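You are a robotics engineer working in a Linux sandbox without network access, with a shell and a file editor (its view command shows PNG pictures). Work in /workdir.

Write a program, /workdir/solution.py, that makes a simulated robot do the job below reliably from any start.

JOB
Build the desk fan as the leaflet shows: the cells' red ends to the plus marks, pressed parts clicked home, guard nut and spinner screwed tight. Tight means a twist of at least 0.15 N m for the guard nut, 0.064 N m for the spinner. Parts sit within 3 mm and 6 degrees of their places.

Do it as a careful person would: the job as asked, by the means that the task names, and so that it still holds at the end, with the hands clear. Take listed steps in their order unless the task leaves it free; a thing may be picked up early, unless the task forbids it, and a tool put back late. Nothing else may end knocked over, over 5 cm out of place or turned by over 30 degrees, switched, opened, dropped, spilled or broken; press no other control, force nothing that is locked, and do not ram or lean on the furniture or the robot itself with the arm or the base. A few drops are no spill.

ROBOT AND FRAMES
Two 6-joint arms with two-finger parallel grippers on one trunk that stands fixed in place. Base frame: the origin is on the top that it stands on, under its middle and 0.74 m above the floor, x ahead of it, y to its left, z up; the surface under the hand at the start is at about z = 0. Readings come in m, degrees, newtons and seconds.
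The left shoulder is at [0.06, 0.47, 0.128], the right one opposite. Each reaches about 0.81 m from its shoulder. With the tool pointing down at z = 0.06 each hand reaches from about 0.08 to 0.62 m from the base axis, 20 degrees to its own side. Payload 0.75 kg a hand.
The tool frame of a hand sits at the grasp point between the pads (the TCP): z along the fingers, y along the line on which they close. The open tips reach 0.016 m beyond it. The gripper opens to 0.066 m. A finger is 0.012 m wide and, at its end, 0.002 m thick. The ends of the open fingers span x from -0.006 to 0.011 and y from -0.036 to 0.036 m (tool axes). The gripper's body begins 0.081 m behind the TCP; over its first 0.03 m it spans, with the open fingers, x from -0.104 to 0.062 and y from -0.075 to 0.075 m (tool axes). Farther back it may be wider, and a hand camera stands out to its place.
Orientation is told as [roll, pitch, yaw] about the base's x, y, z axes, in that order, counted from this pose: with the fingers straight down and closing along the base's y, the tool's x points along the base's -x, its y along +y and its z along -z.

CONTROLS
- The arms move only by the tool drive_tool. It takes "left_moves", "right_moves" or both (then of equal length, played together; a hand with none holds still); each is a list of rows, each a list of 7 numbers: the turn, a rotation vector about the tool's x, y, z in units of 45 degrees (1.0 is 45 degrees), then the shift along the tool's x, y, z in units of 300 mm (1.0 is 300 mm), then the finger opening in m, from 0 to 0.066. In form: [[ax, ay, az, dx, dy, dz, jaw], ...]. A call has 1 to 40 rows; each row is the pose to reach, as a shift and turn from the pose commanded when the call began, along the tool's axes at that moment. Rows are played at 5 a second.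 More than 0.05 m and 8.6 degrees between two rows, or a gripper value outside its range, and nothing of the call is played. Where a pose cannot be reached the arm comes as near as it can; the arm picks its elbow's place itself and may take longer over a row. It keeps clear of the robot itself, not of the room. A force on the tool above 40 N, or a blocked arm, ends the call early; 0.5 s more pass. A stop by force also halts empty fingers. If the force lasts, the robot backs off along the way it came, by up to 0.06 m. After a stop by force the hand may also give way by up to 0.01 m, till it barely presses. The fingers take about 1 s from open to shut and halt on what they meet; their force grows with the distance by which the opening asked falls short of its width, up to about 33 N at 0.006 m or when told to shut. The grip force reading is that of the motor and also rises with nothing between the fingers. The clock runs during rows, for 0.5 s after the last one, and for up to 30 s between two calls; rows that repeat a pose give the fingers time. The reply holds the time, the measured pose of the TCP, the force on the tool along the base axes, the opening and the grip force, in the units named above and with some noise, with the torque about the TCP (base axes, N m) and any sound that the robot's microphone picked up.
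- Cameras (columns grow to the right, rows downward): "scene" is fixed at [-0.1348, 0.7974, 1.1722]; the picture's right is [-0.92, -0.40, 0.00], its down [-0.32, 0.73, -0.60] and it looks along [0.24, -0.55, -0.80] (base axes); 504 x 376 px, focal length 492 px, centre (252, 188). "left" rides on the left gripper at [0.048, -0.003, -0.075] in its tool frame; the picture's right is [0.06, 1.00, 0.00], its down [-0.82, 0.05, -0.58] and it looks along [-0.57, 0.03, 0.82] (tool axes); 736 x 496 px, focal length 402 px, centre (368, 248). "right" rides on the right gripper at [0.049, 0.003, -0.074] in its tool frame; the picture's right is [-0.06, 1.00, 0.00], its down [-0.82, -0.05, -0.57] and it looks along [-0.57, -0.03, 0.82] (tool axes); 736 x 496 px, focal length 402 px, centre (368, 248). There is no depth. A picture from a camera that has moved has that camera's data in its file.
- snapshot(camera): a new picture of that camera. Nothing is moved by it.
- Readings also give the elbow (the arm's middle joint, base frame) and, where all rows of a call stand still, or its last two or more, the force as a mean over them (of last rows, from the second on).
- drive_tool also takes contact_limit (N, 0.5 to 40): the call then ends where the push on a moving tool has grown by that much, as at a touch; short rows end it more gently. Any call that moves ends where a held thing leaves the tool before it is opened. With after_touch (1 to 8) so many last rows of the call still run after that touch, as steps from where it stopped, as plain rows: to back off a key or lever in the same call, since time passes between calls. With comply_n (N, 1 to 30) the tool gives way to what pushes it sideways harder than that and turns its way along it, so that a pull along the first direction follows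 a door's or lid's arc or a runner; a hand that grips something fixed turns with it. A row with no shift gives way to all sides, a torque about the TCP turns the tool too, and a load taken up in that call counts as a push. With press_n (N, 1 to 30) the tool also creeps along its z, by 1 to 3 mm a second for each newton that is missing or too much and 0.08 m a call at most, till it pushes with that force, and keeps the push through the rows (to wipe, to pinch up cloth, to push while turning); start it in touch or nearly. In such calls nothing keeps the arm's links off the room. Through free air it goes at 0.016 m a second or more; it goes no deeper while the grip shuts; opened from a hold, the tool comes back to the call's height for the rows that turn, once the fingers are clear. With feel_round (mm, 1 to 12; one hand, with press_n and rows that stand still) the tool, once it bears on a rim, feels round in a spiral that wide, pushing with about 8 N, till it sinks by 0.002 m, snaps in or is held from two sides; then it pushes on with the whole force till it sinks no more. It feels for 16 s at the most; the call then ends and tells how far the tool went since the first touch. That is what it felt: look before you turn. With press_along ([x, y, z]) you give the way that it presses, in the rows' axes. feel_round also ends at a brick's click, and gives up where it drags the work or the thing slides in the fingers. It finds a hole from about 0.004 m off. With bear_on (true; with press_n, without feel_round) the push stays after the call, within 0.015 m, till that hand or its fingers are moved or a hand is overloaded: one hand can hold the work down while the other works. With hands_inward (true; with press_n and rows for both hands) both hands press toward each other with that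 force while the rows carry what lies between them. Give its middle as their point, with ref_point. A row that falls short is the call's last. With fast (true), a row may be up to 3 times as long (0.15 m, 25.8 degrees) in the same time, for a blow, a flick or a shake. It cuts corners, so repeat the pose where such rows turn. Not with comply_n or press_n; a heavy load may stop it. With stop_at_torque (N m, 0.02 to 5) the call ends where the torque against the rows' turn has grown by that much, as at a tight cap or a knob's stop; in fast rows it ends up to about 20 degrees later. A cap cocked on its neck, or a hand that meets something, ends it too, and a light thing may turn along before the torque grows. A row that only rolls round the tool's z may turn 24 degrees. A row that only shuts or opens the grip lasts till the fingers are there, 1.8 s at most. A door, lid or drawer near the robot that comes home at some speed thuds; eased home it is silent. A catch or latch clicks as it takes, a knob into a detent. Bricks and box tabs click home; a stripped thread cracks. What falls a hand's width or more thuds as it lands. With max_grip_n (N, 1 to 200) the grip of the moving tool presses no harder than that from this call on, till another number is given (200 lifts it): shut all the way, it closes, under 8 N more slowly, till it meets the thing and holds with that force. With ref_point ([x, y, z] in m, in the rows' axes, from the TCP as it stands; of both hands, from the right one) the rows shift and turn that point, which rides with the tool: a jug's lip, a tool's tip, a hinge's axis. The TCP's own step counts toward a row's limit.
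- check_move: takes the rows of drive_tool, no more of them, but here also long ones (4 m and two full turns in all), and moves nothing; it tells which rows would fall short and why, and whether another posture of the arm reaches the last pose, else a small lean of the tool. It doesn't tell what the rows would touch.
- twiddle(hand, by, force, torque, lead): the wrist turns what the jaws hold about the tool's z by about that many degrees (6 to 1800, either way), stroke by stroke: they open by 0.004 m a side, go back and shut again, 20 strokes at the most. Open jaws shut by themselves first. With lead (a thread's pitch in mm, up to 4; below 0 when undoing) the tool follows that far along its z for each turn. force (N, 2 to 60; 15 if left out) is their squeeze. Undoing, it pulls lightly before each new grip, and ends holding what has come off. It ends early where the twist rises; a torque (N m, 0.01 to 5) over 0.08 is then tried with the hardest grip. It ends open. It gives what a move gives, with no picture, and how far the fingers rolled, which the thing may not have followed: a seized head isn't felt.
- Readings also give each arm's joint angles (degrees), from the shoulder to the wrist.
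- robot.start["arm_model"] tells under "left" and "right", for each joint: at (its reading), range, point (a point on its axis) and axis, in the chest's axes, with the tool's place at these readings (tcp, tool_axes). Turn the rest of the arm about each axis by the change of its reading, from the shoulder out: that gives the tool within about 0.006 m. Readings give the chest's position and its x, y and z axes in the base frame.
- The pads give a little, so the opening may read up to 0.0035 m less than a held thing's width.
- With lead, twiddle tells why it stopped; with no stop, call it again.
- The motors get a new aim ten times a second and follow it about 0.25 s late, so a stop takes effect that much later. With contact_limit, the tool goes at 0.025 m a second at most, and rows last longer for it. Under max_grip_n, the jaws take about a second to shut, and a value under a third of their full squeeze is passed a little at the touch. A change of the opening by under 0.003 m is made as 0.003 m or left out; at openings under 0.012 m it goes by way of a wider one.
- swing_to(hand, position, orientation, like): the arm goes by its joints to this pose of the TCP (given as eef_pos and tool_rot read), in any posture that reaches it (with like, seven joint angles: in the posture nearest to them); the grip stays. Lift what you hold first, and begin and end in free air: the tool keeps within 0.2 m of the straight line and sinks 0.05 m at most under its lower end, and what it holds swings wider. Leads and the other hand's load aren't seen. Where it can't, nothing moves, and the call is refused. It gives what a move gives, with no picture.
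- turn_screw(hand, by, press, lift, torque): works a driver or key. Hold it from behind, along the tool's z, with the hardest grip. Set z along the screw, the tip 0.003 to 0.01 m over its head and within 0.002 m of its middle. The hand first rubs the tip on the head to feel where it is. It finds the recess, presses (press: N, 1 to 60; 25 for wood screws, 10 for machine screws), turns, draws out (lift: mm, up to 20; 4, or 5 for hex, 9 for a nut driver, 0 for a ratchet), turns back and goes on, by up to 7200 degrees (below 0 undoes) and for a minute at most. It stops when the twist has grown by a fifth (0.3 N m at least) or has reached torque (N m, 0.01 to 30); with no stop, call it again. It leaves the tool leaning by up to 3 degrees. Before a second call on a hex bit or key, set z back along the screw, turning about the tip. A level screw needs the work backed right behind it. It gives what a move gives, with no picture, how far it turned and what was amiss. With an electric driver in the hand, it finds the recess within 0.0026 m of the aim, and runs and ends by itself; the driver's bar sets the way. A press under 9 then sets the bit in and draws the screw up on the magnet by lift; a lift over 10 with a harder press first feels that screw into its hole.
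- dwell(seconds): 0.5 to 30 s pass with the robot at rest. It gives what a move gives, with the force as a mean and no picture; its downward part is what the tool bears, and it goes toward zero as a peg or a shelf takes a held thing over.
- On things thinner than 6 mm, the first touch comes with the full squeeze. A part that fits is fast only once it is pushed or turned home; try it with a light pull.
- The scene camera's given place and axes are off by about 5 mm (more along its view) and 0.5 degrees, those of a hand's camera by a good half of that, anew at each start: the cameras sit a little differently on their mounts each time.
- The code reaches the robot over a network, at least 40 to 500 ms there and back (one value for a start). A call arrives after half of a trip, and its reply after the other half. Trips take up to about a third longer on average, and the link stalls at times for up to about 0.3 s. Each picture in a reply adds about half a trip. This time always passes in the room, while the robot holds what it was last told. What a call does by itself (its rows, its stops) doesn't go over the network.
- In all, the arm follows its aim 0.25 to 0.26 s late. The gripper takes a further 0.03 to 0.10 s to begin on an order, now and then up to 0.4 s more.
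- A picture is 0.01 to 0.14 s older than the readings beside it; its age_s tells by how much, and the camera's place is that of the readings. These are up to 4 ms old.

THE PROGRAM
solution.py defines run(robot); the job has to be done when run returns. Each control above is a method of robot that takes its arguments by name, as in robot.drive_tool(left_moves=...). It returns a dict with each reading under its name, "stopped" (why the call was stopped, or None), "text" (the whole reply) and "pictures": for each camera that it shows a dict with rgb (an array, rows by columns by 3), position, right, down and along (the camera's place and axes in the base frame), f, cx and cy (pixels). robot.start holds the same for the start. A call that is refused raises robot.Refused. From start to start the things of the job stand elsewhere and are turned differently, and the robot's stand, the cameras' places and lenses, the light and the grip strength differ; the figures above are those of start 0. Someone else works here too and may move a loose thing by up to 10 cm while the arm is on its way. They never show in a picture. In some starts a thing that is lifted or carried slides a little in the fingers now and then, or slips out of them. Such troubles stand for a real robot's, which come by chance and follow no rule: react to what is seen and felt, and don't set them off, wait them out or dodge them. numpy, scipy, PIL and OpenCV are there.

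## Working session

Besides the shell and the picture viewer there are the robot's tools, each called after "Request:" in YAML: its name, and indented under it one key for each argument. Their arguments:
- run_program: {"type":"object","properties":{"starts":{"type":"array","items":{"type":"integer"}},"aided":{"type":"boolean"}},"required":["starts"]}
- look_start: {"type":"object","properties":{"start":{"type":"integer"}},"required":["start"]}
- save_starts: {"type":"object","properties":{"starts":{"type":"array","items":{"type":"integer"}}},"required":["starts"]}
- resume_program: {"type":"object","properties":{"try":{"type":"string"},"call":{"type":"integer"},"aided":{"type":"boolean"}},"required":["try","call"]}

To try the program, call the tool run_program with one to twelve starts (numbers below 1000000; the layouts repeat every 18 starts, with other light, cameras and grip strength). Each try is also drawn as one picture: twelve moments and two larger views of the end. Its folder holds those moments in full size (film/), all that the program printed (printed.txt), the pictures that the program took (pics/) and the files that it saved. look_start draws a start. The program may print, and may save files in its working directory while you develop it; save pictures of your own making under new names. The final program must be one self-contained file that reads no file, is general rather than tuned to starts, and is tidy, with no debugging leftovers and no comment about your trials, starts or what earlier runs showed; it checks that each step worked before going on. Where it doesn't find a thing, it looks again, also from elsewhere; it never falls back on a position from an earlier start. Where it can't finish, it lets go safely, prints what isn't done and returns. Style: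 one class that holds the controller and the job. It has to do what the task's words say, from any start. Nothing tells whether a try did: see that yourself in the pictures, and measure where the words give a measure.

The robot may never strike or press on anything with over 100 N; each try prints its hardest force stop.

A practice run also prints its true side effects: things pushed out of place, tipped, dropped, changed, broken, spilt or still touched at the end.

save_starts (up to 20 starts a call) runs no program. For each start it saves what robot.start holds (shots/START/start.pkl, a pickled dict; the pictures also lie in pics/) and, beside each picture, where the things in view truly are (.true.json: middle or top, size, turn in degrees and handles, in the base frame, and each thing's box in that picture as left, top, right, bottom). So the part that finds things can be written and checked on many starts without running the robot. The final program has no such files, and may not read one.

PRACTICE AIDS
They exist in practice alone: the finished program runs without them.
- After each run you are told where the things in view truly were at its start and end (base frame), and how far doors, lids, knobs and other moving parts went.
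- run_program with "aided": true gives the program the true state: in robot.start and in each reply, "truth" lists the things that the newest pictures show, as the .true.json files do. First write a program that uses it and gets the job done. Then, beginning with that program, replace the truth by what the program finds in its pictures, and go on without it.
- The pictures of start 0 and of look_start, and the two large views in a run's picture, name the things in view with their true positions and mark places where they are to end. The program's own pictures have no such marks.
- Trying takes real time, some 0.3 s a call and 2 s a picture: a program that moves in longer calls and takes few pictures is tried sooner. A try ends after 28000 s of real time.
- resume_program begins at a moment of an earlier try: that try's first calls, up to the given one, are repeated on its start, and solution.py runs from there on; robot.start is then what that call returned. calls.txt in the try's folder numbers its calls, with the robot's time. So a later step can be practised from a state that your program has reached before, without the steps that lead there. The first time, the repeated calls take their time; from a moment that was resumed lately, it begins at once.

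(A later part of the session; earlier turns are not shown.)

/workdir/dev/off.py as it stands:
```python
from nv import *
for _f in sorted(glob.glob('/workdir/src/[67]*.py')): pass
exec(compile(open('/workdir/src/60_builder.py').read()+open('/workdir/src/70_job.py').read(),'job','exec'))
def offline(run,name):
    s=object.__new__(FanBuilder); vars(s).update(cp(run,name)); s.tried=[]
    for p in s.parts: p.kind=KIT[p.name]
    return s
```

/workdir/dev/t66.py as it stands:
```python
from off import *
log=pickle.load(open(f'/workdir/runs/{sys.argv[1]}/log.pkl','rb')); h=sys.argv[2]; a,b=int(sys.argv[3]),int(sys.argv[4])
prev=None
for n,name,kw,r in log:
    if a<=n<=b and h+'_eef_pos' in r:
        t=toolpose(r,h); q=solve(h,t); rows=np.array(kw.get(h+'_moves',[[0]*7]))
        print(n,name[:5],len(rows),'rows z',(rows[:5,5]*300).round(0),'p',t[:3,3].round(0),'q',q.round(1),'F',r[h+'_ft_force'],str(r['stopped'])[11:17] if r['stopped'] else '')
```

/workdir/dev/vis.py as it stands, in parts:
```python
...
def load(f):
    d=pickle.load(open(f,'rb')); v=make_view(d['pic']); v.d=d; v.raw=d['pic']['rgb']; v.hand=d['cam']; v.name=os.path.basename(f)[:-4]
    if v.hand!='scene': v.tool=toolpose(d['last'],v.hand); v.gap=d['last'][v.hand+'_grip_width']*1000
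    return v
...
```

```bash
cd /workdir/dev; export OMP_NUM_THREADS=1; python t66.py 034_start358 right 1038 1043; python t66.py 034_start358 left 1038 1043;  sed -n '/===== cell0/,/===== lid0/p' ../runs/034_start358/dev.txt | cut -c1-230; sed -n 326,342p ../runs/034_start350/dev.txt | cut -c1-200; python t66.py 034_start350 left 1052 1062
```

```text
1038 drive 2 rows z [0. 0.] p [114.  -6. 147.] q [82.6 21.5 75.9  1.9 81.4 66.2] F [1.0, -0.6, 2.7] 
1039 drive 7 rows z [-24. -34. -49. -59. -64.] p [114.  -6. 192.] q [82.7 20.8 68.4  1.8 89.6 66.4] F [-1.4, -10.2, -6.3] 
1041 drive 40 rows z [-5. -1.  4.  9. 12.] p [ 98. -74. 181.] q [ 104.5   -2.3  145.3 -129.1   61.3 -112.8] F [-2.7, 9.5, -7.2] 
1042 drive 5 rows z [-2. -0.  0.  0.  2.] p [ 93. -74. 123.] q [ 105.    11.3  147.2 -134.8   72.1 -102.6] F [-0.5, 1.5, 2.2] 
1038 drive 1 rows z [0] p [282. 440. 202.] q [ -8.4 -26.5 120.7   0.7  84.2  -7.3] F [0.3, 1.0, 0.0] 
1039 drive 1 rows z [0] p [282. 440. 202.] q [ -8.4 -26.5 120.7   0.7  84.2  -7.3] F [0.7, 0.0, 0.6] 
1041 drive 1 rows z [0] p [282. 440. 202.] q [ -8.4 -26.5 120.7   0.7  84.2  -7.3] F [-0.1, 0.3, -0.3] 
1042 drive 1 rows z [0] p [282. 440. 202.] q [ -8.4 -26.5 120.7   0.7  84.2  -7.3] F [-0.1, -0.1, 0.6] 
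[123 t284 r371 p35] ===== cell0
[123 t284 r371 p35] choose cell [185.8 137.9   0. ] left lean 0 gap 38 score 13.5 q [-69.  12. 116.   0.  52. -53.]
[125 t290 r376 p36]   sight cell 0.86 0.94 248  [-0.1  0.4 -0. ]
[127 t293 r379 p37]   sight cell 0.86 0.92 248  [-0.1 -0.   0. ]
[137 t306 r387 p38]   held 0.83 203 [ 0.4  0.  -0.3  0.   0.2 -0. ] gap 16.4
[139 t309 r389 p39]   fan NOMATCH foot 0.23/350 [0. 0. 0. 0.]
[142 t317 r395 p40]   fan  foot 0.99/350 [ 3.3  1.7 -0.1 -0.6]
   SETBACK the fan had moved
[142 t317 r395 p40] RECOVER after the fan had moved
[147 t329 r403 p41]   held 0.83 203 [-0.   0.  -0.   0.   0.1 -0. ] gap 16.4
[155 t341 r411 p42]   sight cell 0.86 0.94 248  [-0.2  0.  -0. ]
[155 t341 r411 p42] choose cell [180.4 159.7   0. ] left lean 0 gap 38 score 13.5 q [-68.   9. 121.   0.  50. -53.]
[157 t343 r413 p43]   sight cell 0.84 0.94 248  [ 0.1  0.1 -0. ]
[159 t346 r415 p44]   sight cell 0.85 0.94 248  [-0.2 -0.1  0. ]
[166 t355 r420 p45]   held 0.84 204 [ 0.4  0.  -0.1  0.   0.2 -0.1] gap 16.4
[168 t358 r423 p46]   fan  foot 0.99/350 [-0.6 -0.4 -0.3 -0. ]
[170 t361 r425 p47]   held 0.76 205 [-0.1 -0.   0.1 -0.   0.1  0. ] gap 16.4
[170 t361 r426 p47]   fan  foot 0.88/350 [ 0.1 -0.   0.2 -0.1]
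[174 t366 r430 p48]   held 0.74 203 [ 0.   0.1  0.1 -0.   0.2  0.1] gap 16.4
[174 t366 r430 p48]   fan  foot 0.96/350 [-0.1  0.  -0.3  0.1]
[185 t382 r441 p48]   push l 3 [-0.7 -0.   4.5] F [ 1. -4.  7.] 9.2(1.0) t(0.4) 6.5(0.7) 4.9(0.9) 4.7(0.8) 4.6(0.8) 4.5(0.8)
[186 t384 r442 p48]   push l 7 [-0.6  0.5  2.3] F [ 0. -4.  9.] 
   #187 drive_tool {'heard': 'snap'}
[187 t386 r444 p48]   push l 7 [-0.5  0.5  0.4] F [ 1. -6. 11.] 
[190 t392 r447 p48]   truth foot [0.195, 0.022] 179.0 [('cell', 0, -44, 40, 0)]
[190 t392 r447 p48] ===== cell1
[190 t392 r447 p48] choose cell [195.  237.7   0. ] left lean 0 gap 38 score 13.9 q [-60.  -1. 134.   0.  47.   9.]
[192 t395 r450 p49]   sight cell 0.88 0.91 248  [-0.6 -1.  -0. ]
[194 t398 r455 p50]   sight cell 0.84 0.89 250  [-0.8  0.4 -0.1]
[205 t413 r463 p51]   held 0.79 204 [-0.5  0.1  0.3 -0.   0.   0.2] gap 16.4
[207 t418 r467 p52]   fan  foot 0.81/350 cell 0.60/148 [ 0.6 -0.7  0.1 -0. ]
[209 t422 r470 p53]   held 0.67 205 [-0.1  0.1  0.  -0.   0.1 -0. ] gap 16.4
[209 t422 r471 p53]   fan  foot 0.89/350 cell 0.52/164 [-0.2 -0.2  0.2  0.2]
[214 t428 r476 p54]   held 0.68 207 [-2.3 -0.3  2.4 -0.1  0.5 -0.4] gap 16.4
[214 t428 r476 p54]   fan  foot 0.91/350 cell 0.47/148 [-0.1  0.5  0.1 -0. ]
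[233 t455 r497 p54]   push l 3 [-2.  -0.3  2.5] F [-0. -6. 11.] 9.2(0.7) t(1.3) 7.0(1.0) 6.0(2.0) t(1.1) 3.3(2.4) t(1.7) 3.2(2.4) t(1.6) 3.2(2.3) t(1.5) 3.1(2.0) t(1.2)
[234 t457 r499 p54]   push l 7 [-2.1 -0.2  2. ] F [-2.  2. 12.] 
[235 t459 r500 p54]   push l 11 [-2.3  0.2  0.9] F [-2. -3. 16.] 
[236 t461 r502 p54]   push l 11 [-2.3  0.2  0.9] F [-1. -4. 18.] 
[237 t462 r503 p54]   push l 15 [-2.4  0.2  0.4] F [-1. -3. 20.] 
[238 t462 r505 p55]   held 0.80 213 [ 1.8  0.1 -3.1  5.2  8.3  0.9] gap 16.4
[242 t470 r510 p56]   fan  foot 0.91/350 cell 0.63/171 cell 0.73/252 [-0.  -0.3 -0.2 -0. ] miss cell [-0.6  0.  -0.1 -0.1  4.3 -0.4] rise 2.0
[242 t470 r510 p56] press cell 1
[244 t475 r513 p57]   fan  foot 0.90/350 cell 0.99/194 cell 0.47/172 [-0.2  0.1  0.4 -0. ]
[254 t490 r521 p57]   push l 4.0 [-0.1 -0.6  6.5] F [ 0. -2. 11.] 
[255 t492 r522 p57]   push l 8.5 [-0.2 -0.5  6.3] F [ 1. -4. 17.] 
[256 t494 r523 p57]   push l 13.0 [-0.3 -0.2  6.1] F [  3. -12.  23.] 
[257 t495 r525 p57]   push l 17.5 [-0.4 -0.1  5.9] F [  3. -10.  27.] 
[258 t497 r526 p57]   push l 22.0 [-0.5 -0.1  5.9] F [  3. -13.  31.] 
[259 t499 r527 p57]   push l 26.5 [-0.7  0.1  5.8] F [  3. -10.  33.] 
   #260 drive_tool {'stopped': 'stopped in row 3 (left hand): the force on the tool passed its limit at 40 N (the readings are from after the stop); the commanded pose is now the measured one'}
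[261 t501 r529 p57]   push l 31.0 [-0.7  0.2  6.4] F [ 1. -2. -0.] 
[263 t505 r531 p57] pressed 1
[264 t505 r532 p58]   fan  foot 0.95/350 cell 0.99/194 cell 0.89/186 [-0.3  1.   0.  -0. ] miss cell [-0.2  0.8  2.8 -1.1  3.8 -2.4] rise 0.0
[266 t508 r534 p59]   fan  foot 0.89/350 cell 0.94/200 cell 0.86/194 [ 0.5 -0.8 -0.4 -0. ] miss cell [ 0.1  2.8 -0.6 -0.8  4.7 -3.2] rise 0.0
   SETBACK the cell sits askew
[266 t508 r534 p59] RECOVER after the cell sits askew
[269 t511 r536 p60]   fan  foot 0.94/350 cell 0.95/198 ? 0.98/194 [-0.1  0.   0.3 -0. ] miss cell [-0.2  0.3  3.4 -0.1  5.6 -1.7] rise 0.0
[271 t513 r538 p61]   fan  foot 0.92/350 cell 0.93/200 ? 0.86/194 [-0.1 -0.2 -0.2  0. ] miss cell [ 0.4  3.1 -1.  -0.8  3.8 -3.8] rise 0.0
[271 t513 r538 p61] choose cell [191.6  35.9  10. ] left lean 0 gap 23 score 7.8 q [-75.  26.  91.   4.  62. -73.]
[273 t517 r541 p62]   fan  foot 0.93/350 cell 0.77/248 ? 0.98/198 [-0.2 -0.2  0.1 -0.1] miss cell [-0.1  0.3  5.  -0.2  7.5 -0.8] rise 0.0
[275 t519 r543 p63]   fan  foot 0.94/350 cell 0.72/191 ? 0.98/199 [-0.2  0.2 -0.1  0. ] miss cell [-2.  -0.1  2.1 -0.5 10.9 -1. ] rise 0.0
[285 t534 r549 p63]   sink 10 [ 0.1 -0.   1. ]
[289 t539 r553 p64]   held 0.85 200 [-0.1  0.1 -0.8  0.  -0.  -0.2] gap 16.4
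[291 t542 r556 p65]   held 0.77 200 [-0.  -0.  -0.  -0.1  0.1  0. ] gap 16.4
[300 t556 r565 p66]   sight cell 0.86 0.94 246  [ 0.7 -0.2  0.1]
[300 t556 r565 p66] choose cell [199.3 161.3   0. ] left lean 0 gap 38 score 13.4 q [-65.   9. 120.   0.  51. -61.]
[302 t558 r566 p67]   sight cell 0.85 0.94 248  [ 0.2 -0.2  0. ]
[304 t560 r568 p68]   sight cell 0.88 0.92 248  [-0.1  0.3 -0.1]
[311 t570 r574 p69]   held 0.86 202 [ 0.2  0.  -0.   0.   0.2  0. ] gap 16.4
[313 t572 r576 p70]   fan  foot 0.98/350 cell 0.71/167 [ 0.5 -1.8 -0.3  0.1]
[315 t575 r579 p71]   held 0.77 202 [-0.1  0.   0.1 -0.   0.1  0.1] gap 16.4
[315 t575 r579 p71]   fan  foot 0.91/350 cell 0.79/189 [ 0.4  0.3  0.6 -0. ]
[320 t581 r584 p72]   held 0.73 202 [ 0.  -0.   0.1  0.   0.3  0. ] gap 16.4
[320 t581 r584 p72]   fan  foot 0.93/350 cell 0.65/170 [-0.2  0.  -0.4  0.1]
[339 t608 r603 p72]   push l 3 [-0.7 -0.3  3. ] F [ 1. -2.  7.] 8.5(1.5) t(0.5) 6.0(1.0) t(0.8) 5.5(1.1) t(0.3) 4.4(0.9) 4.4(0.9) 4.3(0.9) 4.2(0.9)
[340 t610 r604 p72]   push l 3 [-0.7 -0.2  2.7] F [ 1. -2.  9.] 
   #341 drive_tool {'heard': 'snap'}
[341 t612 r605 p72]   push l 7 [-0.8  0.5  0.1] F [-1. -1.  8.] 
[344 t618 r608 p72]   truth foot [0.195, 0.024] 180.0 [('cell', 0, -17, 39, 0), ('cell', 0, -44, 20, 0)]
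[344 t618 r608 p72] ===== lid0
[1042 t1747 r1757 p164]   held 0.69 179 [ 4.9  0.1 -4.2  0.   0.7  0. ] gap 37.0
[1046 t1753 r1764 p165]   fan  foot 0.47/225 knob 0.37/145 yoke 0.53/49 back  0.54/344 front 0.68/350 clip 0.72/129 cap 0.89/228 [ 0.2 -0.5  0.  -0.4] miss cap [-0.1 -0.2  1.4  0.3  0.2 -0. ] rise 0.0
[1046 t1753 r1764 p165] press cap 1
[1048 t1758 r1767 p166]   fan  lid 0.62/66 knob 0.17/141 back  0.55/244 front 0.67/350 clip 0.72/89 clip 0.75/101 cap 0.87/221 [-0.1 -0.1 -0.2 -0.1]
[1053 t1766 r1771 p166]   push l 4.0 [-0.   0.4  0.1] F [-1.  2.  7.] 
[1054 t1767 r1773 p166]   push l 8.5 [-0.1  0.7  0. ] F [  6. -15.  23.] 
[1055 t1769 r1776 p166]   push l 13.0 [-0.2  0.8 -0.1] F [  4. -10.  25.] 
[1056 t1771 r1778 p166]   push l 17.5 [-0.2  0.9 -0.1] F [  8. -16.  32.] 
   #1057 drive_tool {'stopped': 'stopped in row 4 (left hand): the force on the tool passed its limit at 40 N (the readings are from after the stop); the commanded pose is now the measured one'}
[1058 t1773 r1781 p166]   push l 22.0 [-0.   1.6  3.6] F [-3.  7. -7.] 
[1059 t1774 r1782 p166]   push l 26.5 [-0.5  3.  -0.3] F [  6. -15.  33.] 
   #1060 drive_tool {'stopped': 'stopped in row 3 (left hand): the force on the tool passed its limit at 40 N (the readings are from after the stop); the commanded pose is now the measured one'}
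[1061 t1776 r1785 p166]   push l 31.0 [-0.8  3.3  2.3] F [-1.  0. -4.] 
[1063 t1779 r1786 p166] pressed 1
[1063 t1779 r1786 p166] pinch 1
[1066 t1790 r1792 p167]   fan  foot 1.00/171 knob 0.88/161 yoke 0.70/61 pod 0.57/87 back  0.73/237 spinn 0.83/70 front 0.74/350 clip 0.94/78 clip 0.23/47 cap 0.35/143 [-0.1  0.3  1.  -0.2]
[1068 t1794 r1793 p167]   trim [ 0.3 -2.1  0.6] [ 0.7 -0.3  1. ] q [-94.  16. 138. 138.  70. 107.] sag [ 0.  -0.3 -0.2  0.3  0.3 -0.1]
1052 drive 3 rows z [15. 15.  4.] p [246.  -5. 188.] q [-67.6  31.8  51.3  -2.7  95.9   2. ] F [-4.3, 10.9, -7.6] 
1053 drive 5 rows z [ 6. 11. 17. 17. 17.] p [246.  -5. 187.] q [-67.6  31.8  51.5  -2.7  95.7   2.1] F [-0.8, 2.4, 7.2] 
1054 drive 5 rows z [2. 5. 7. 7. 7.] p [246.  -4. 187.] q [-67.6  31.7  51.7  -2.7  95.7   2.1] F [6.1, -14.6, 22.8] 
1055 drive 5 rows z [2. 4. 6. 6. 6.] p [246.  -4. 186.] q [-67.6  31.4  52.3  -2.7  95.1   2.1] F [4.0, -9.6, 25.1] 
1056 drive 5 rows z [2. 4. 6. 6. 6.] p [246.  -4. 186.] q [-67.6  31.3  52.5  -2.7  94.9   2. ] F [7.5, -16.4, 32.3] 
1057 drive 5 rows z [2. 4. 6. 6. 6.] p [246.  -4. 187.] q [-67.6  31.   52.9  -2.6  94.5   2. ] F [0.2, -1.8, 2.6] row 4 
1058 swing 1 rows z [0] p [246.  -4. 190.] q [-67.6  30.9  52.4  -2.5  95.1   1.8] F [-3.0, 7.4, -7.1] 
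1059 drive 5 rows z [15. 31. 46. 46. 46.] p [246.  -2. 186.] q [-67.6  31.   53.1  -2.5  95.    1.7] F [5.7, -15.2, 32.7] 
1060 drive 5 rows z [ 3.  7. 10. 10. 10.] p [245.  -2. 187.] q [-67.6  30.6  53.5  -2.6  94.5   1.7] F [0.7, -2.6, 2.9] row 3 
1061 swing 1 rows z [0] p [245.  -2. 189.] q [-67.6  30.6  53.1  -2.6  94.9   1.6] F [-1.3, 0.1, -3.9] 
1062 drive 5 rows z [ 4.  7. 11. 11. 11.] p [245.  -0. 189.] q [-67.5  30.6  53.2  -2.5  95.4   1.3] F [0.3, -0.7, 2.6] 
```

```bash
cd /workdir/dev; export OMP_NUM_THREADS=1; sed -n '/===== cap0/,$p' ../runs/034_start350/dev.txt | cut -c1-200 | sed -n '1,18p;33,70p'; grep -n heard ../runs/034_start350/dev.txt | cut -c1-100; sed -n '/===== place_foot/,/===== cell0/p' ../runs/034_start358/dev.txt | cut -c1-200 | tail -14
```

```text
[1000 t1690 r1696 p157] ===== cap0
[1000 t1690 r1697 p157] choose cap [103.1  13.7   0. ] left lean 20 gap 50 score 1.5 q [ -81.   18.  110.  -13.   33. -149.]
[1002 t1698 r1702 p158]   sight cap 0.84 1.00 228  [0.2 0.4 0. ]
[1004 t1700 r1703 p159]   sight cap 0.99 1.00 228  [ 0.1  0.1 -0. ]
[1016 t1714 r1710 p160]   held 0.93 178 [-0.4 -0.1  0.3  0.  -0.   0. ] gap 37.0
[1018 t1718 r1714 p161]   fan  foot 1.00/67 lid 0.92/26 knob 0.73/70 back  0.61/255 front 0.77/350 [-0.3 -0.2 -0.8 -0.1]
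[1020 t1720 r1720 p162]   held 0.90 178 [ 0. -0.  0.  0.  0.  0.] gap 37.0
[1020 t1720 r1720 p162]   fan  foot 0.41/203 lid 0.75/32 knob 0.51/146 back  0.52/342 front 0.69/350 clip 0.76/129 [ 0.1  0.3 -0.3  0.3]
[1023 t1723 r1723 p163]   held 0.92 177 [-0. -0.  0.  0.  0.  0.] gap 36.7
[1023 t1723 r1723 p163]   fan  foot 0.46/220 lid 0.89/18 knob 0.56/148 back  0.55/350 front 0.68/350 clip 0.77/129 [-0.2  0.1  0.2  0.1]
[1037 t1741 r1744 p163]   push l 3 [-0.1 -0.2  2.1] F [-2.  2.  7.] 6.8(1.1) t(0.9) 5.1(0.7) t(0.4) 2.6(1.0) t(0.6) 2.5(0.4) 2.6(0.4) 2.4(0.6)
   #1038 drive_tool {'heard': 'snap, pop'}
[1038 t1743 r1746 p163]   push l 7 [0.5 2.3 1.1] F [ 2. -7. 17.] 
[1039 t1744 r1749 p163]   push l 7 [0.1 1.7 0.9] F [ 1. -6. 16.] 
[1040 t1746 r1753 p163]   push l 11 [0.9 3.1 0.7] F [-0. -8. 22.] 
[1041 t1747 r1756 p163]   push l 15 [ 3.4  8.4 -5.8] F [-2. -3. 21.] 
[1042 t1747 r1757 p164]   held 0.69 179 [ 4.9  0.1 -4.2  0.   0.7  0. ] gap 37.0
[1046 t1753 r1764 p165]   fan  foot 0.47/225 knob 0.37/145 yoke 0.53/49 back  0.54/344 front 0.68/350 clip 0.72/129 cap 0.89/228 [ 0.2 -0.5  0.  -0.4] miss cap [-0.1 -0.2  1.4  0.3  0.2 -0. ] rise 0.0
[1068 t1794 r1793 p167]   trim [ 0.3 -2.1  0.6] [ 0.7 -0.3  1. ] q [-94.  16. 138. 138.  70. 107.] sag [ 0.  -0.3 -0.2  0.3  0.3 -0.1]
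[1069 t1795 r1794 p167]   trim [ 0.7 -0.3  1. ] [ 0.7 -0.   1.4] q [-94.  16. 138. 138.  70. 107.] sag [ 0.  -0.3 -0.2  0.3  0.2 -0.1]
[1070 t1796 r1794 p167]   trim [ 0.7 -0.   1.4] [ 0.3 -0.5  1.7] q [-94.  16. 138. 138.  70. 107.] sag [-0.  -0.3 -0.2  0.2  0.  -0.1]
[1071 t1798 r1795 p167]   trim [ 0.3 -0.5  1.7] [-0.9 -0.1  0.6] q [-95.  16. 138. 137.  70. 106.] sag [ 0.  -0.3 -0.2  0.2  0.1 -0. ]
[1072 t1799 r1795 p167]   trim [-0.9 -0.1  0.6] [-0.9 -0.6  0.2] q [-94.  16. 138. 137.  70. 106.] sag [ 0.1 -0.3 -0.2  0.1  0.1  0. ]
[1073 t1800 r1796 p167]   trim [-0.9 -0.6  0.2] [ 1.2 -0.2  0.2] q [-94.  16. 138. 137.  69. 107.] sag [ 0.  -0.3 -0.1  0.3  0.1 -0.1]
[1074 t1800 r1797 p168]   fan  foot 0.95/132 knob 0.89/163 yoke 0.74/31 pod 0.58/36 back  0.68/252 nut 1.00/28 spinn 0.91/69 front 0.73/350 clip 0.92/77 clip 0.38/47 cap 0.22/72 [-0.  -0.1 -0.1 -0.1]
[1076 t1803 r1798 p168]   trim [-0.9 -1.7  2.1] [ 0.2 -0.2  0. ] q [-91.  17. 135. 141.  67. 107.] sag [ 0.1 -0.2 -0.1  0.4  0.4 -0.2]
[1077 t1809 r1808 p168]   jaw 22.1 moved [-0.9 -0.8  0.6] F [ 0.  1. -5.] 29.9
[1079 t1811 r1811 p168]   jaw 46.3 moved [ 0.1 -0.3  0.6] F [ 0.  0. -0.] 0.1
[1080 t1813 r1812 p168] pinched 1
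[1080 t1813 r1812 p168] pinch 1
[1083 t1828 r1820 p169]   fan  foot 0.91/221 yoke 0.62/92 pod 0.80/113 back  0.76/281 spinn 0.89/61 front 0.71/314 clip 0.71/75 cap 0.42/153 [ 0.5 -0.4  0.3  0.3]
[1085 t1832 r1821 p169]   trim [ 0.1 -0.3  1.9] [-0.3  0.2  0.5] q [ -34.   42.   85.  -89.   91. -143.] sag [-0.1 -0.2 -0.1 -0.3  0.1 -0.2]
[1086 t1832 r1822 p170]   fan  foot 0.94/144 yoke 0.70/40 pod 0.67/33 back  0.73/257 spinn 0.92/60 front 0.72/308 clip 0.64/76 cap 0.39/154 [-0. -0. -0. -0.]
[1088 t1835 r1824 p170]   trim [ 0.3 -0.6  1.7] [-0.5  0.2  0.5] q [ -37.   42.   85.  -90.   89. -143.] sag [-0.  -0.1 -0.1 -0.3  0.1 -0.2]
[1089 t1836 r1824 p170]   trim [-0.5  0.2  0.5] [-0.3  0.1  0.7] q [ -37.   42.   85.  -90.   89. -143.] sag [-0.  -0.1 -0.1 -0.3  0.  -0.1]
[1090 t1837 r1825 p170]   trim [-0.3  0.1  0.7] [-0.3  0.1  0.7] q [ -37.   42.   85.  -90.   89. -143.] sag [-0.  -0.1 -0.1 -0.2 -0.1 -0.1]
[1091 t1838 r1825 p170]   trim [-0.3  0.1  0.7] [ 0.5 -0.8 -0.4] q [ -37.   42.   85.  -90.   89. -143.] sag [-0.  -0.1 -0.1 -0.2  0.1 -0.1]
[1092 t1839 r1826 p170]   trim [ 0.5 -0.8 -0.4] [ 0.4 -0.6 -0.6] q [ -37.   42.   85.  -90.   89. -143.] sag [-0.  -0.1 -0.1 -0.2  0.3 -0.2]
[1093 t1841 r1826 p170]   trim [ 0.4 -0.6 -0.6] [ 0.4 -0.4 -0.5] q [ -37.   42.   85.  -90.   89. -143.] sag [-0.  -0.1 -0.1 -0.2  0.3 -0.2]
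[1094 t1846 r1836 p170]   jaw 22.1 moved [-0.3  0.3  1.6] F [ 2. -3. -3.] 29.9
[1096 t1849 r1839 p170]   jaw 46.3 moved [-0.1  0.1 -0.1] F [ 1. -2. -2.] 0.1
[1097 t1851 r1840 p170] pinched 1
[1098 t1851 r1841 p171]   fan  foot 0.90/220 yoke 0.64/102 pod 0.78/88 back  0.75/275 spinn 0.73/59 front 0.70/313 clip 0.55/60 cap 0.42/152 [ 0.1 -0.1  0.1 -0. ] miss cap [-1.5 -1.4  2.   0.3 -0.1 -0
[1098 t1851 r1842 p171]   fan  foot 0.90/220 yoke 0.64/102 pod 0.77/88 back  0.75/275 spinn 0.69/59 front 0.70/313 clip 0.55/60 cap 0.44/154 [ 0.  0. -0.  0.] miss cap [-1.5 -1.4  2.   0.2 -0.2 -0.1] 
[1098 t1851 r1842 p171]   fan  foot 0.90/220 yoke 0.64/102 pod 0.77/88 back  0.75/275 spinn 0.69/59 front 0.70/313 clip 0.58/60 cap 0.43/152 [0. 0. 0. 0.] miss cap [-1.5 -1.4  2.   0.3 -0.2  0. ] rise
[1098 t1851 r1842 p171]   fan  foot 0.90/220 yoke 0.64/102 pod 0.77/88 back  0.75/275 spinn 0.71/59 front 0.70/313 clip 0.57/60 cap 0.43/153 [-0. -0.  0. -0.] miss cap [-1.5 -1.4  2.   0.3 -0.2  0. ] 
[1098 t1851 r1843 p171]   fan  foot 0.90/220 yoke 0.64/102 pod 0.77/88 back  0.75/275 spinn 0.71/59 front 0.70/313 clip 0.57/60 cap 0.43/154 [0. 0. 0. 0.] miss cap [-1.5 -1.4  2.   0.2 -0.2  0.2] rise
[1098 t1851 r1843 p171]   fan  foot 0.90/220 yoke 0.64/102 pod 0.77/88 back  0.74/275 spinn 0.71/59 front 0.70/313 clip 0.57/60 cap 0.42/152 [ 0. -0.  0. -0.] miss cap [-1.5 -1.4  2.   0.3 -0.1 -0.1] 
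[1098 t1851 r1843 p171]   fan  foot 0.90/220 yoke 0.64/102 pod 0.77/88 back  0.75/275 spinn 0.71/59 front 0.70/313 clip 0.55/60 cap 0.42/154 [ 0.  0. -0.  0.] miss cap [-1.5 -1.4  2.   0.3 -0.1 -0.2] 
[1098 t1851 r1844 p171]   fan  foot 0.90/220 yoke 0.64/102 pod 0.77/88 back  0.75/275 spinn 0.69/59 front 0.70/313 clip 0.57/60 cap 0.43/154 [-0. -0.  0. -0.] miss cap [-1.5 -1.4  2.   0.2 -0.1  0.4] 
[1098 t1851 r1844 p171]   fan  foot 0.90/220 yoke 0.64/102 pod 0.77/87 back  0.75/275 spinn 0.71/59 front 0.70/313 clip 0.55/60 cap 0.42/154 [-0. -0.  0. -0.] miss cap [-1.4 -1.4  2.   0.3 -0.1 -0.5] 
[1098 t1851 r1844 p171]   fan  foot 0.90/220 yoke 0.64/102 pod 0.77/88 back  0.75/275 spinn 0.68/59 front 0.70/313 clip 0.57/60 cap 0.43/154 [ 0.  0. -0.  0.] miss cap [-1.5 -1.4  2.   0.2 -0.2  0.3] 
[1100 t1863 r1850 p172]   fan  foot 0.48/169 lid 0.85/72 knob 0.27/182 back  0.61/251 prope 0.14/50 spinn 0.81/21 front 0.73/350 clip 0.78/130 clip 0.72/104 cap 0.75/292 [-0.5  0.2 -1.1  0.1] miss cap
[1100 t1863 r1850 p172]   truth foot [0.251, 0.034] 179.0 [('clip', -77, 34, 135, 28), ('clip', 77, 32, 135, 80), ('cap', 0, 33, 165, -34)]
[1101 t1868 r1851 p172] END [] cpu 101.1
61:   #189 drive_tool {'heard': 'snap'}
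83:   #253 drive_tool {'heard': 'snap'}
97:   #289 drive_tool {'heard': 'snap'}
113:   #327 drive_tool {'heard': 'snap'}
135:   #378 drive_tool {'heard': 'snap'}
151:   #423 drive_tool {'heard': 'snap'}
280:   #945 drive_tool {'heard': 'snap'}
305:   #997 drive_tool {'heard': 'snap'}
321:   #1038 drive_tool {'heard': 'snap, pop'}
[90 t205 r317 p25]   held 0.89 455 [ 1.1  0.2  0.7  0.1  0.9 -0.3] gap 24.2
[92 t212 r324 p26]   held 0.83 459 [ 0.1  0.  -0.   0.1  0.2 -0. ] gap 24.2
[106 t232 r338 p27]   sight foot 0.91 0.85 500  [ 0.4 -0.3 -0.1]
[108 t237 r342 p28]   sight foot 0.98 0.97 500  [ 0.  -0.3  0.1]
[110 t242 r345 p29]   sight foot 0.98 0.97 500  [-0.  -0.5  0.1]
[112 t246 r348 p30]   sight foot 1.00 1.00 500  [-0.3 -0.4  0. ]
[114 t255 r354 p31]   sight foot 0.98 0.97 500  [-0.1 -0.4  0. ]
[117 t266 r360 p32]   sight foot 0.95 0.92 500  [-1.3  0.9  0.2]
[119 t271 r362 p33]   sight foot 0.96 0.94 500  [-1.4  0.8  0.1]
[121 t275 r365 p34]   sight foot 0.95 0.93 500  [-1.5  0.7  0.1]
[123 t284 r371 p35]   sight foot 0.98 0.97 500  [-1.1  1.2  0.2]
[123 t284 r371 p35] calib [ 0.1 -0.3  0.3 -0.6  0.7 -1.1  3.4 -0.2 -2.1  0.4 -0.2 -0.2] [ 0.5  0.3 -0.4 -1.8  1.5 -2.   0.1  2.4 -0.1  0.1  0.1  0.2] 4.67
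[123 t284 r371 p35]   truth foot [0.224, 0.029] -180.0 []
[123 t284 r371 p35] ===== cell0
```

```bash
cd /workdir/dev; export OMP_NUM_THREADS=1; cat t70.py; python t70.py 034_start350 'centre cap,motor pod,yoke,rim clip,front guard' | tail -22 | cut -c1-250; python t66.py 034_start350 left 1030 1046; grep -h "heard" ../runs/0*/dev.txt | grep -o "'heard': '[^']*'" | sort | uniq -c
```

```text
import sys,glob,pickle,numpy as np
run=sys.argv[1]; names=sys.argv[2].split(','); last=None
for f in sorted(glob.glob('/workdir/runs/%s/[0-9]*.pkl'%run)):
    d=pickle.load(open(f,'rb'))
    T=[(t['name'],np.round(1000*np.array(t['centre'])).astype(int).tolist(),t['yaw'],t.get('tilt')) for t in d['truth'] or [] if any(n in t['name'] for n in names)]
    if T and T!=last: print(f.split('/')[-1][:-4],d['n'],T); last=T
138_r_frontguard0 874 [('front guard', [250, 1, 169], -1.0, 0), ('yoke', [250, 0, 50], -1.0, 0), ('motor pod', [250, 0, 92], 179.0, 0), ('rim clip', [359, -238, 7], 120.0, 0), ('centre cap', [104, 11, 5], 165.0, 0), ('yoke rest', [275, -65, 6], -90.0
139_r_frontguard0 894 [('front guard', [250, 1, 145], -1.0, 0), ('yoke', [250, 0, 50], -1.0, 0), ('motor pod', [250, 0, 92], 179.0, 0), ('rim clip', [359, -238, 7], 120.0, 0), ('centre cap', [104, 11, 5], 165.0, 0), ('yoke rest', [275, -65, 6], -90.0
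142_r_clip0 906 [('front guard', [250, 1, 145], -1.0, 0), ('yoke', [250, 0, 50], -1.0, 0), ('motor pod', [250, 0, 92], 179.0, 0), ('rim clip', [356, -239, 40], 120.0, 1), ('centre cap', [104, 11, 5], 165.0, 0), ('yoke rest', [275, -65, 6], -90.0, 0)]
143_r_clip0 908 [('front guard', [250, 1, 145], -1.0, 0), ('yoke', [250, 0, 50], -1.0, 0), ('motor pod', [250, 0, 92], 179.0, 0), ('rim clip', [196, -70, 188], -101.0, 0), ('centre cap', [104, 11, 5], 165.0, 0), ('yoke rest', [275, -65, 6], -90.0, 0)
144_r_clip0 910 [('front guard', [250, 1, 145], -1.0, 0), ('yoke', [250, 0, 50], -1.0, 0), ('motor pod', [250, 0, 92], 179.0, 0), ('rim clip', [170, 2, 165], -101.0, 0), ('centre cap', [104, 11, 5], 165.0, 0), ('yoke rest', [275, -65, 6], -90.0, 0)]
145_r_clip0 916 [('front guard', [250, 1, 145], -1.0, 0), ('yoke', [250, 0, 50], -1.0, 0), ('motor pod', [250, 0, 92], 179.0, 0), ('rim clip', [173, 3, 153], -100.0, 0), ('centre cap', [104, 11, 5], 165.0, 0), ('yoke rest', [275, -65, 6], -90.0, 0)]
146_r_clip0 932 [('front guard', [250, 1, 145], -1.0, 0), ('yoke', [250, 0, 50], -1.0, 0), ('motor pod', [250, 0, 92], 179.0, 0), ('rim clip', [173, 2, 137], -100.0, 0), ('centre cap', [104, 11, 5], 165.0, 0), ('yoke rest', [275, -65, 6], -90.0, 0)]
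149_r_clip1 952 [('front guard', [250, 1, 145], -1.0, 0), ('yoke', [250, 0, 50], -1.0, 0), ('motor pod', [250, 0, 92], 179.0, 0), ('rim clip', [342, -380, 7], -129.0, 0), ('rim clip', [173, 2, 135], -100.0, 0), ('centre cap', [104, 11, 5], 165.0, 0)]
151_r_clip1 962 [('front guard', [250, 1, 145], -1.0, 0), ('yoke', [250, 0, 50], -1.0, 0), ('motor pod', [250, 0, 92], 179.0, 0), ('rim clip', [341, -381, 42], -129.0, 0), ('rim clip', [173, 2, 135], -100.0, 0), ('centre cap', [104, 11, 5], 165.0, 0)
152_r_clip1 964 [('front guard', [250, 1, 145], -1.0, 0), ('yoke', [250, 0, 50], -1.0, 0), ('motor pod', [250, 0, 92], 179.0, 0), ('rim clip', [301, -73, 188], -150.0, 1), ('rim clip', [173, 2, 135], -100.0, 0), ('centre cap', [104, 11, 5], 165.0, 0)
153_r_clip1 966 [('front guard', [250, 1, 145], -1.0, 0), ('yoke', [250, 0, 50], -1.0, 0), ('motor pod', [250, 0, 92], 179.0, 0), ('rim clip', [327, 2, 164], -149.0, 0), ('rim clip', [173, 2, 135], -100.0, 0), ('centre cap', [104, 11, 5], 165.0, 0), 
154_r_clip1 968 [('front guard', [250, 1, 145], -1.0, 0), ('yoke', [250, 0, 50], -1.0, 0), ('motor pod', [250, 0, 92], 179.0, 0), ('rim clip', [327, -1, 151], -153.0, 1), ('rim clip', [173, 2, 135], -100.0, 0), ('centre cap', [104, 11, 5], 165.0, 0),
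155_r_clip1 985 [('front guard', [250, 1, 145], -1.0, 0), ('yoke', [250, 0, 50], -1.0, 0), ('motor pod', [250, 0, 92], 179.0, 0), ('rim clip', [327, -1, 137], -153.0, 0), ('rim clip', [173, 2, 135], -100.0, 0), ('centre cap', [104, 11, 5], 165.0, 0),
158_l_cap0 1002 [('front guard', [250, 1, 145], -1.0, 0), ('yoke', [250, 0, 50], -1.0, 0), ('motor pod', [250, 0, 92], 179.0, 0), ('rim clip', [327, -1, 135], -152.0, 0), ('rim clip', [173, 2, 135], -100.0, 0), ('centre cap', [104, 11, 5], 165.0, 0),
160_l_cap0 1016 [('front guard', [250, 1, 145], -1.0, 0), ('yoke', [250, 0, 50], -1.0, 0), ('motor pod', [250, 0, 92], 179.0, 0), ('rim clip', [327, -1, 135], -152.0, 0), ('rim clip', [173, 2, 135], -100.0, 0), ('centre cap', [103, 12, 39], 164.0, 0)
161_l_cap0 1018 [('front guard', [250, 1, 145], -1.0, 0), ('yoke', [250, 0, 50], -1.0, 0), ('motor pod', [250, 0, 92], 179.0, 0), ('rim clip', [327, -1, 135], -152.0, 0), ('rim clip', [173, 2, 135], -100.0, 0), ('centre cap', [180, 18, 223], 147.0, 0
162_l_cap0 1020 [('front guard', [250, 1, 145], -1.0, 0), ('yoke', [250, 0, 50], -1.0, 0), ('motor pod', [250, 0, 92], 179.0, 0), ('rim clip', [327, -1, 135], -152.0, 0), ('rim clip', [173, 2, 135], -100.0, 0), ('centre cap', [249, 0, 193], 147.0, 0)
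163_l_cap0 1023 [('front guard', [250, 1, 145], -1.0, 0), ('yoke', [250, 0, 50], -1.0, 0), ('motor pod', [250, 0, 92], 179.0, 0), ('rim clip', [327, -1, 135], -152.0, 0), ('rim clip', [173, 2, 135], -100.0, 0), ('centre cap', [250, 2, 179], 147.0, 0)
164_l_cap0 1042 [('front guard', [251, 5, 145], -1.0, 3), ('yoke', [250, 1, 50], -1.0, 0), ('motor pod', [251, 2, 92], 179.0, 3), ('rim clip', [328, 2, 135], -153.0, 3), ('rim clip', [174, 6, 136], -101.0, 3), ('centre cap', [251, 5, 165], 145.0, 3),
165_l_cap0 1046 [('front guard', [250, 1, 145], -2.0, 0), ('yoke', [250, 1, 50], -1.0, 0), ('motor pod', [250, 1, 92], 179.0, 0), ('rim clip', [327, -1, 135], -153.0, 0), ('rim clip', [173, 3, 135], -101.0, 0), ('centre cap', [250, 1, 165], 145.0, 0)
167_l_cap0 1066 [('front guard', [250, 1, 145], -1.0, 0), ('yoke', [250, 1, 50], -1.0, 0), ('motor pod', [250, 1, 92], 179.0, 0), ('rim clip', [327, -1, 135], -153.0, 0), ('rim clip', [173, 3, 135], -101.0, 0), ('centre cap', [250, 1, 165], 145.0, 0)
169_l_cap0 1083 [('front guard', [250, 1, 145], -2.0, 0), ('yoke', [250, 1, 50], -1.0, 0), ('motor pod', [250, 1, 92], 179.0, 0), ('rim clip', [327, -1, 135], -153.0, 0), ('rim clip', [173, 3, 135], -101.0, 0), ('centre cap', [250, 1, 165], 145.0, 0)
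1030 drive 3 rows z [13. 13.  3.] p [251.   4. 188.] q [ -60.    20.5   72.4  -20.3   76.2 -115.6] F [0.6, -3.9, -0.6] 
1031 drive 3 rows z [-2. -2. -2.] p [251.   4. 189.] q [ -60.    20.5   72.3  -20.2   76.1 -115.8] F [6.3, -9.3, 4.9] 
1032 drive 3 rows z [13. 13.  3.] p [251.   5. 186.] q [ -60.    20.8   72.4  -20.2   76.5 -115.8] F [-0.5, -1.6, -0.9] 
1033 drive 3 rows z [-1. -1. -1.] p [251.   4. 186.] q [ -60.    20.9   72.3  -20.3   76.4 -115.7] F [2.3, -3.1, 0.8] 
1034 drive 3 rows z [11. 11.  2.] p [251.   4. 186.] q [ -59.9   20.9   72.3  -20.5   76.3 -115.8] F [-0.2, 0.7, -0.3] 
1035 drive 3 rows z [10. 10. -0.] p [251.   4. 186.] q [ -59.9   21.    72.2  -20.5   76.5 -116.1] F [3.6, -5.7, 2.5] 
1036 drive 3 rows z [-7. -7.  1.] p [251.   4. 186.] q [ -60.1   20.4   73.2  -20.3   75.2 -115.5] F [2.6, -3.0, 1.9] 
1037 drive 5 rows z [ 4.  9. 13. 13. 13.] p [251.   4. 185.] q [ -60.1   20.4   73.2  -20.    75.2 -115.6] F [-1.7, 1.6, 6.6] 
1038 drive 5 rows z [2. 4. 5. 5. 5.] p [251.   6. 184.] q [ -60.5   20.3   73.2  -18.5   75.5 -116. ] F [1.6, -7.2, 17.0] 
1039 drive 5 rows z [0. 1. 1. 1. 1.] p [251.   6. 184.] q [ -60.6   20.2   73.4  -18.6   75.2 -115.9] F [0.7, -6.2, 15.9] 
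1040 drive 5 rows z [2. 4. 5. 5. 5.] p [252.   7. 184.] q [ -60.6   20.1   73.6  -18.1   75.2 -115.5] F [-0.1, -8.1, 22.1] 
1041 drive 5 rows z [2. 4. 5. 5. 5.] p [254.  12. 177.] q [ -60.7   20.3   74.   -16.6   75.6 -115.7] F [-2.3, -3.1, 20.6] 
1043 drive 5 rows z [ -5. -11. -16. -16. -16.] p [252.  10. 177.] q [ -60.9   20.4   74.1  -16.9   75.2 -115.8] F [6.1, -11.0, 8.8] 
1044 drive 2 rows z [0. 0.] p [253.  11. 175.] q [ -60.9   20.5   74.2  -16.4   75.4 -115.8] F [0.8, -2.1, 3.1] 
1045 drive 7 rows z [-26. -36. -50. -40. -44.] p [252.  12. 220.] q [ -60.9   20.5   65.6  -16.1   84.1 -118. ] F [0.6, -2.4, -0.6] 
     10 'heard': 'pop'
    445 'heard': 'snap'
      4 'heard': 'snap, pop'
      1 'heard': 'thud'
```

```bash
cd /workdir; for f in $(grep -l "pop'" runs/0*/dev.txt); do echo "== $f"; grep -n "heard\|=====\|press \|pressed\|pinch" $f | cut -c1-80 | grep -B3 -A5 "pop'" | sed 's/drive_tool//; s/\[[0-9]* t[0-9]* r[0-9]* p[0-9]*\]//' | tr '\n' '|' | cut -c1-900; echo; done; python - <<'EOF'
import pickle
log=pickle.load(open('/workdir/runs/034_start350/log.pkl','rb'))
for n,name,kw,r in log:
    if n==1038: print(r)
EOF
grep -n -i "pop" runs/034_start350/calls.txt | head -3 | cut -c1-600
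```

```text
== runs/020_start2/dev.txt
15:   #16  {'heard': 'pop'}|18:   #19  {'heard': 'snap'}|56:   #103  {'heard': 'snap, pop'}|78:   #148  {'heard': 'snap'}|97:   #185  {'heard': 'snap'}|

== runs/023_start2/dev.txt
85: ===== clip1|98: press ['clip', 'clip'] 2|105:   #854  {'heard': 'snap'}|108:   #856  {'heard': 'snap, pop'}|110:   #857  {'heard': 'snap'}|112: pressed 0|114: ===== cap0|123:   #892  {'heard': 'snap'}|

== runs/024_start219/dev.txt
245: ===== clip1|258: press ['clip', 'clip'] 2|283:   #880  {'heard': 'snap'}|314:   #914  {'heard': 'snap, pop'}|315:   #915  {'heard': 'snap'}|316: pressed 0|318: ===== cap0|327:   #948  {'heard': 'snap'}|

== runs/024_start220/dev.txt
273: press ['clip', 'clip'] 2|299:   #948  {'heard': 'snap'}|327:   #979  {'heard': 'snap'}|330:   #981  {'heard': 'pop'}|331:   #982  {'heard': 'snap'}|332: pressed 0|334: ===== cap0|344:   #1016  {'heard': 'snap'}|

== runs/024_start223/dev.txt
262: ===== clip1|274: press ['clip', 'clip'] 2|280:   #934  {'heard': 'snap'}|324:   #983  {'heard': 'pop'}|325:   #984  {'heard': 'snap'}|326:   #985  {'heard': 'pop'}|333:   #991  {'heard': 'snap'}|357: pressed 1|358: press ['front guard'] 1|363:   #1041  {'heard': 'snap'}|365: pressed 0|

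== runs/030_start275/dev.txt
317: ===== nut0|334:   #1019  {'stopped': 'stopped in row 21 (left hand): the torque g|336:   #1033  {'heard': 'snap'}|340:   #1064  {'heard': 'pop'}|342:   #1066  {'heard': 'snap'}|344:   #1078  {'heard': 'pop'}|346:   #1080  {'heard': 'snap'}|365:   #1143  {'stopped': 'stopped in row 25 (left hand): the force on|

== runs/034_start350/dev.txt
305:   #997  {'heard': 'snap'}|308: pinched 0|310: ===== cap0|321:   #1038  {'heard': 'snap, pop'}|328: press cap 1|339: pressed 1|340: pinch 1|352: pinched 1|353: pinch 1|

== runs/034_start353/dev.txt
163: ===== nut0|197: ===== propeller0|212: ===== spinner0|231:   #859  {'heard': 'pop'}|233:   #861  {'heard': 'snap'}|239:   #904  {'heard': 'pop'}|241:   #906  {'heard': 'snap'}|251: ===== frontguard0|264: ===== clip0|276: pinch 1|284:   #1052  {'heard': 'snap'}|

{'stopped': None, 'clock': 1742.6, 'left_eef_pos': [0.2513, 0.0061, 0.1843], 'left_tool_rot': [-1.3, 21.3, 58.1], 'left_ft_force': [1.6, -7.2, 17.0], 'left_mean force': [-0.89, -3.18, 14.3], 'left_moment': [-0.2, 0.08, 0.07], 'left_grip_width': 0.037, 'left_finger_force': 29.7, 'left_joint angles': [60.5, 20.3, 0.0, 73.2, 18.6, 75.5, 115.8], 'left_elbow': [0.139, 0.3311, 0.3892], 'right_eef_pos': [0.2751, -0.4441, 0.2019], 'right_tool_rot': [-1.0, 0.0, -1.4], 'right_ft_force': [1.1, 0.1, -0.6], 'right_mean force': [1.16, 0.45, -0.14], 'right_moment': [0.0, 0.01, -0.02], 'right_grip_width': 0.0257, 'right_finger_force': 0.0, 'right_joint angles': [7.8, -26.7, 0.0, 120.8, -1.0, 86.2, 9.2], 'right_elbow': [-0.021, -0.481, 0.4229], "left joints allow a turn about the tool's z of": [290.0, -60.0], 'chest position': [-0.0001, -0.0, 0.1279], 'chest axes': [[1.0, 0.0, 0.0001], [0.0, 1.0, 0.0], [-0.0001, 0.0, 1.0]], 'heard': 'snap, pop'}
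```

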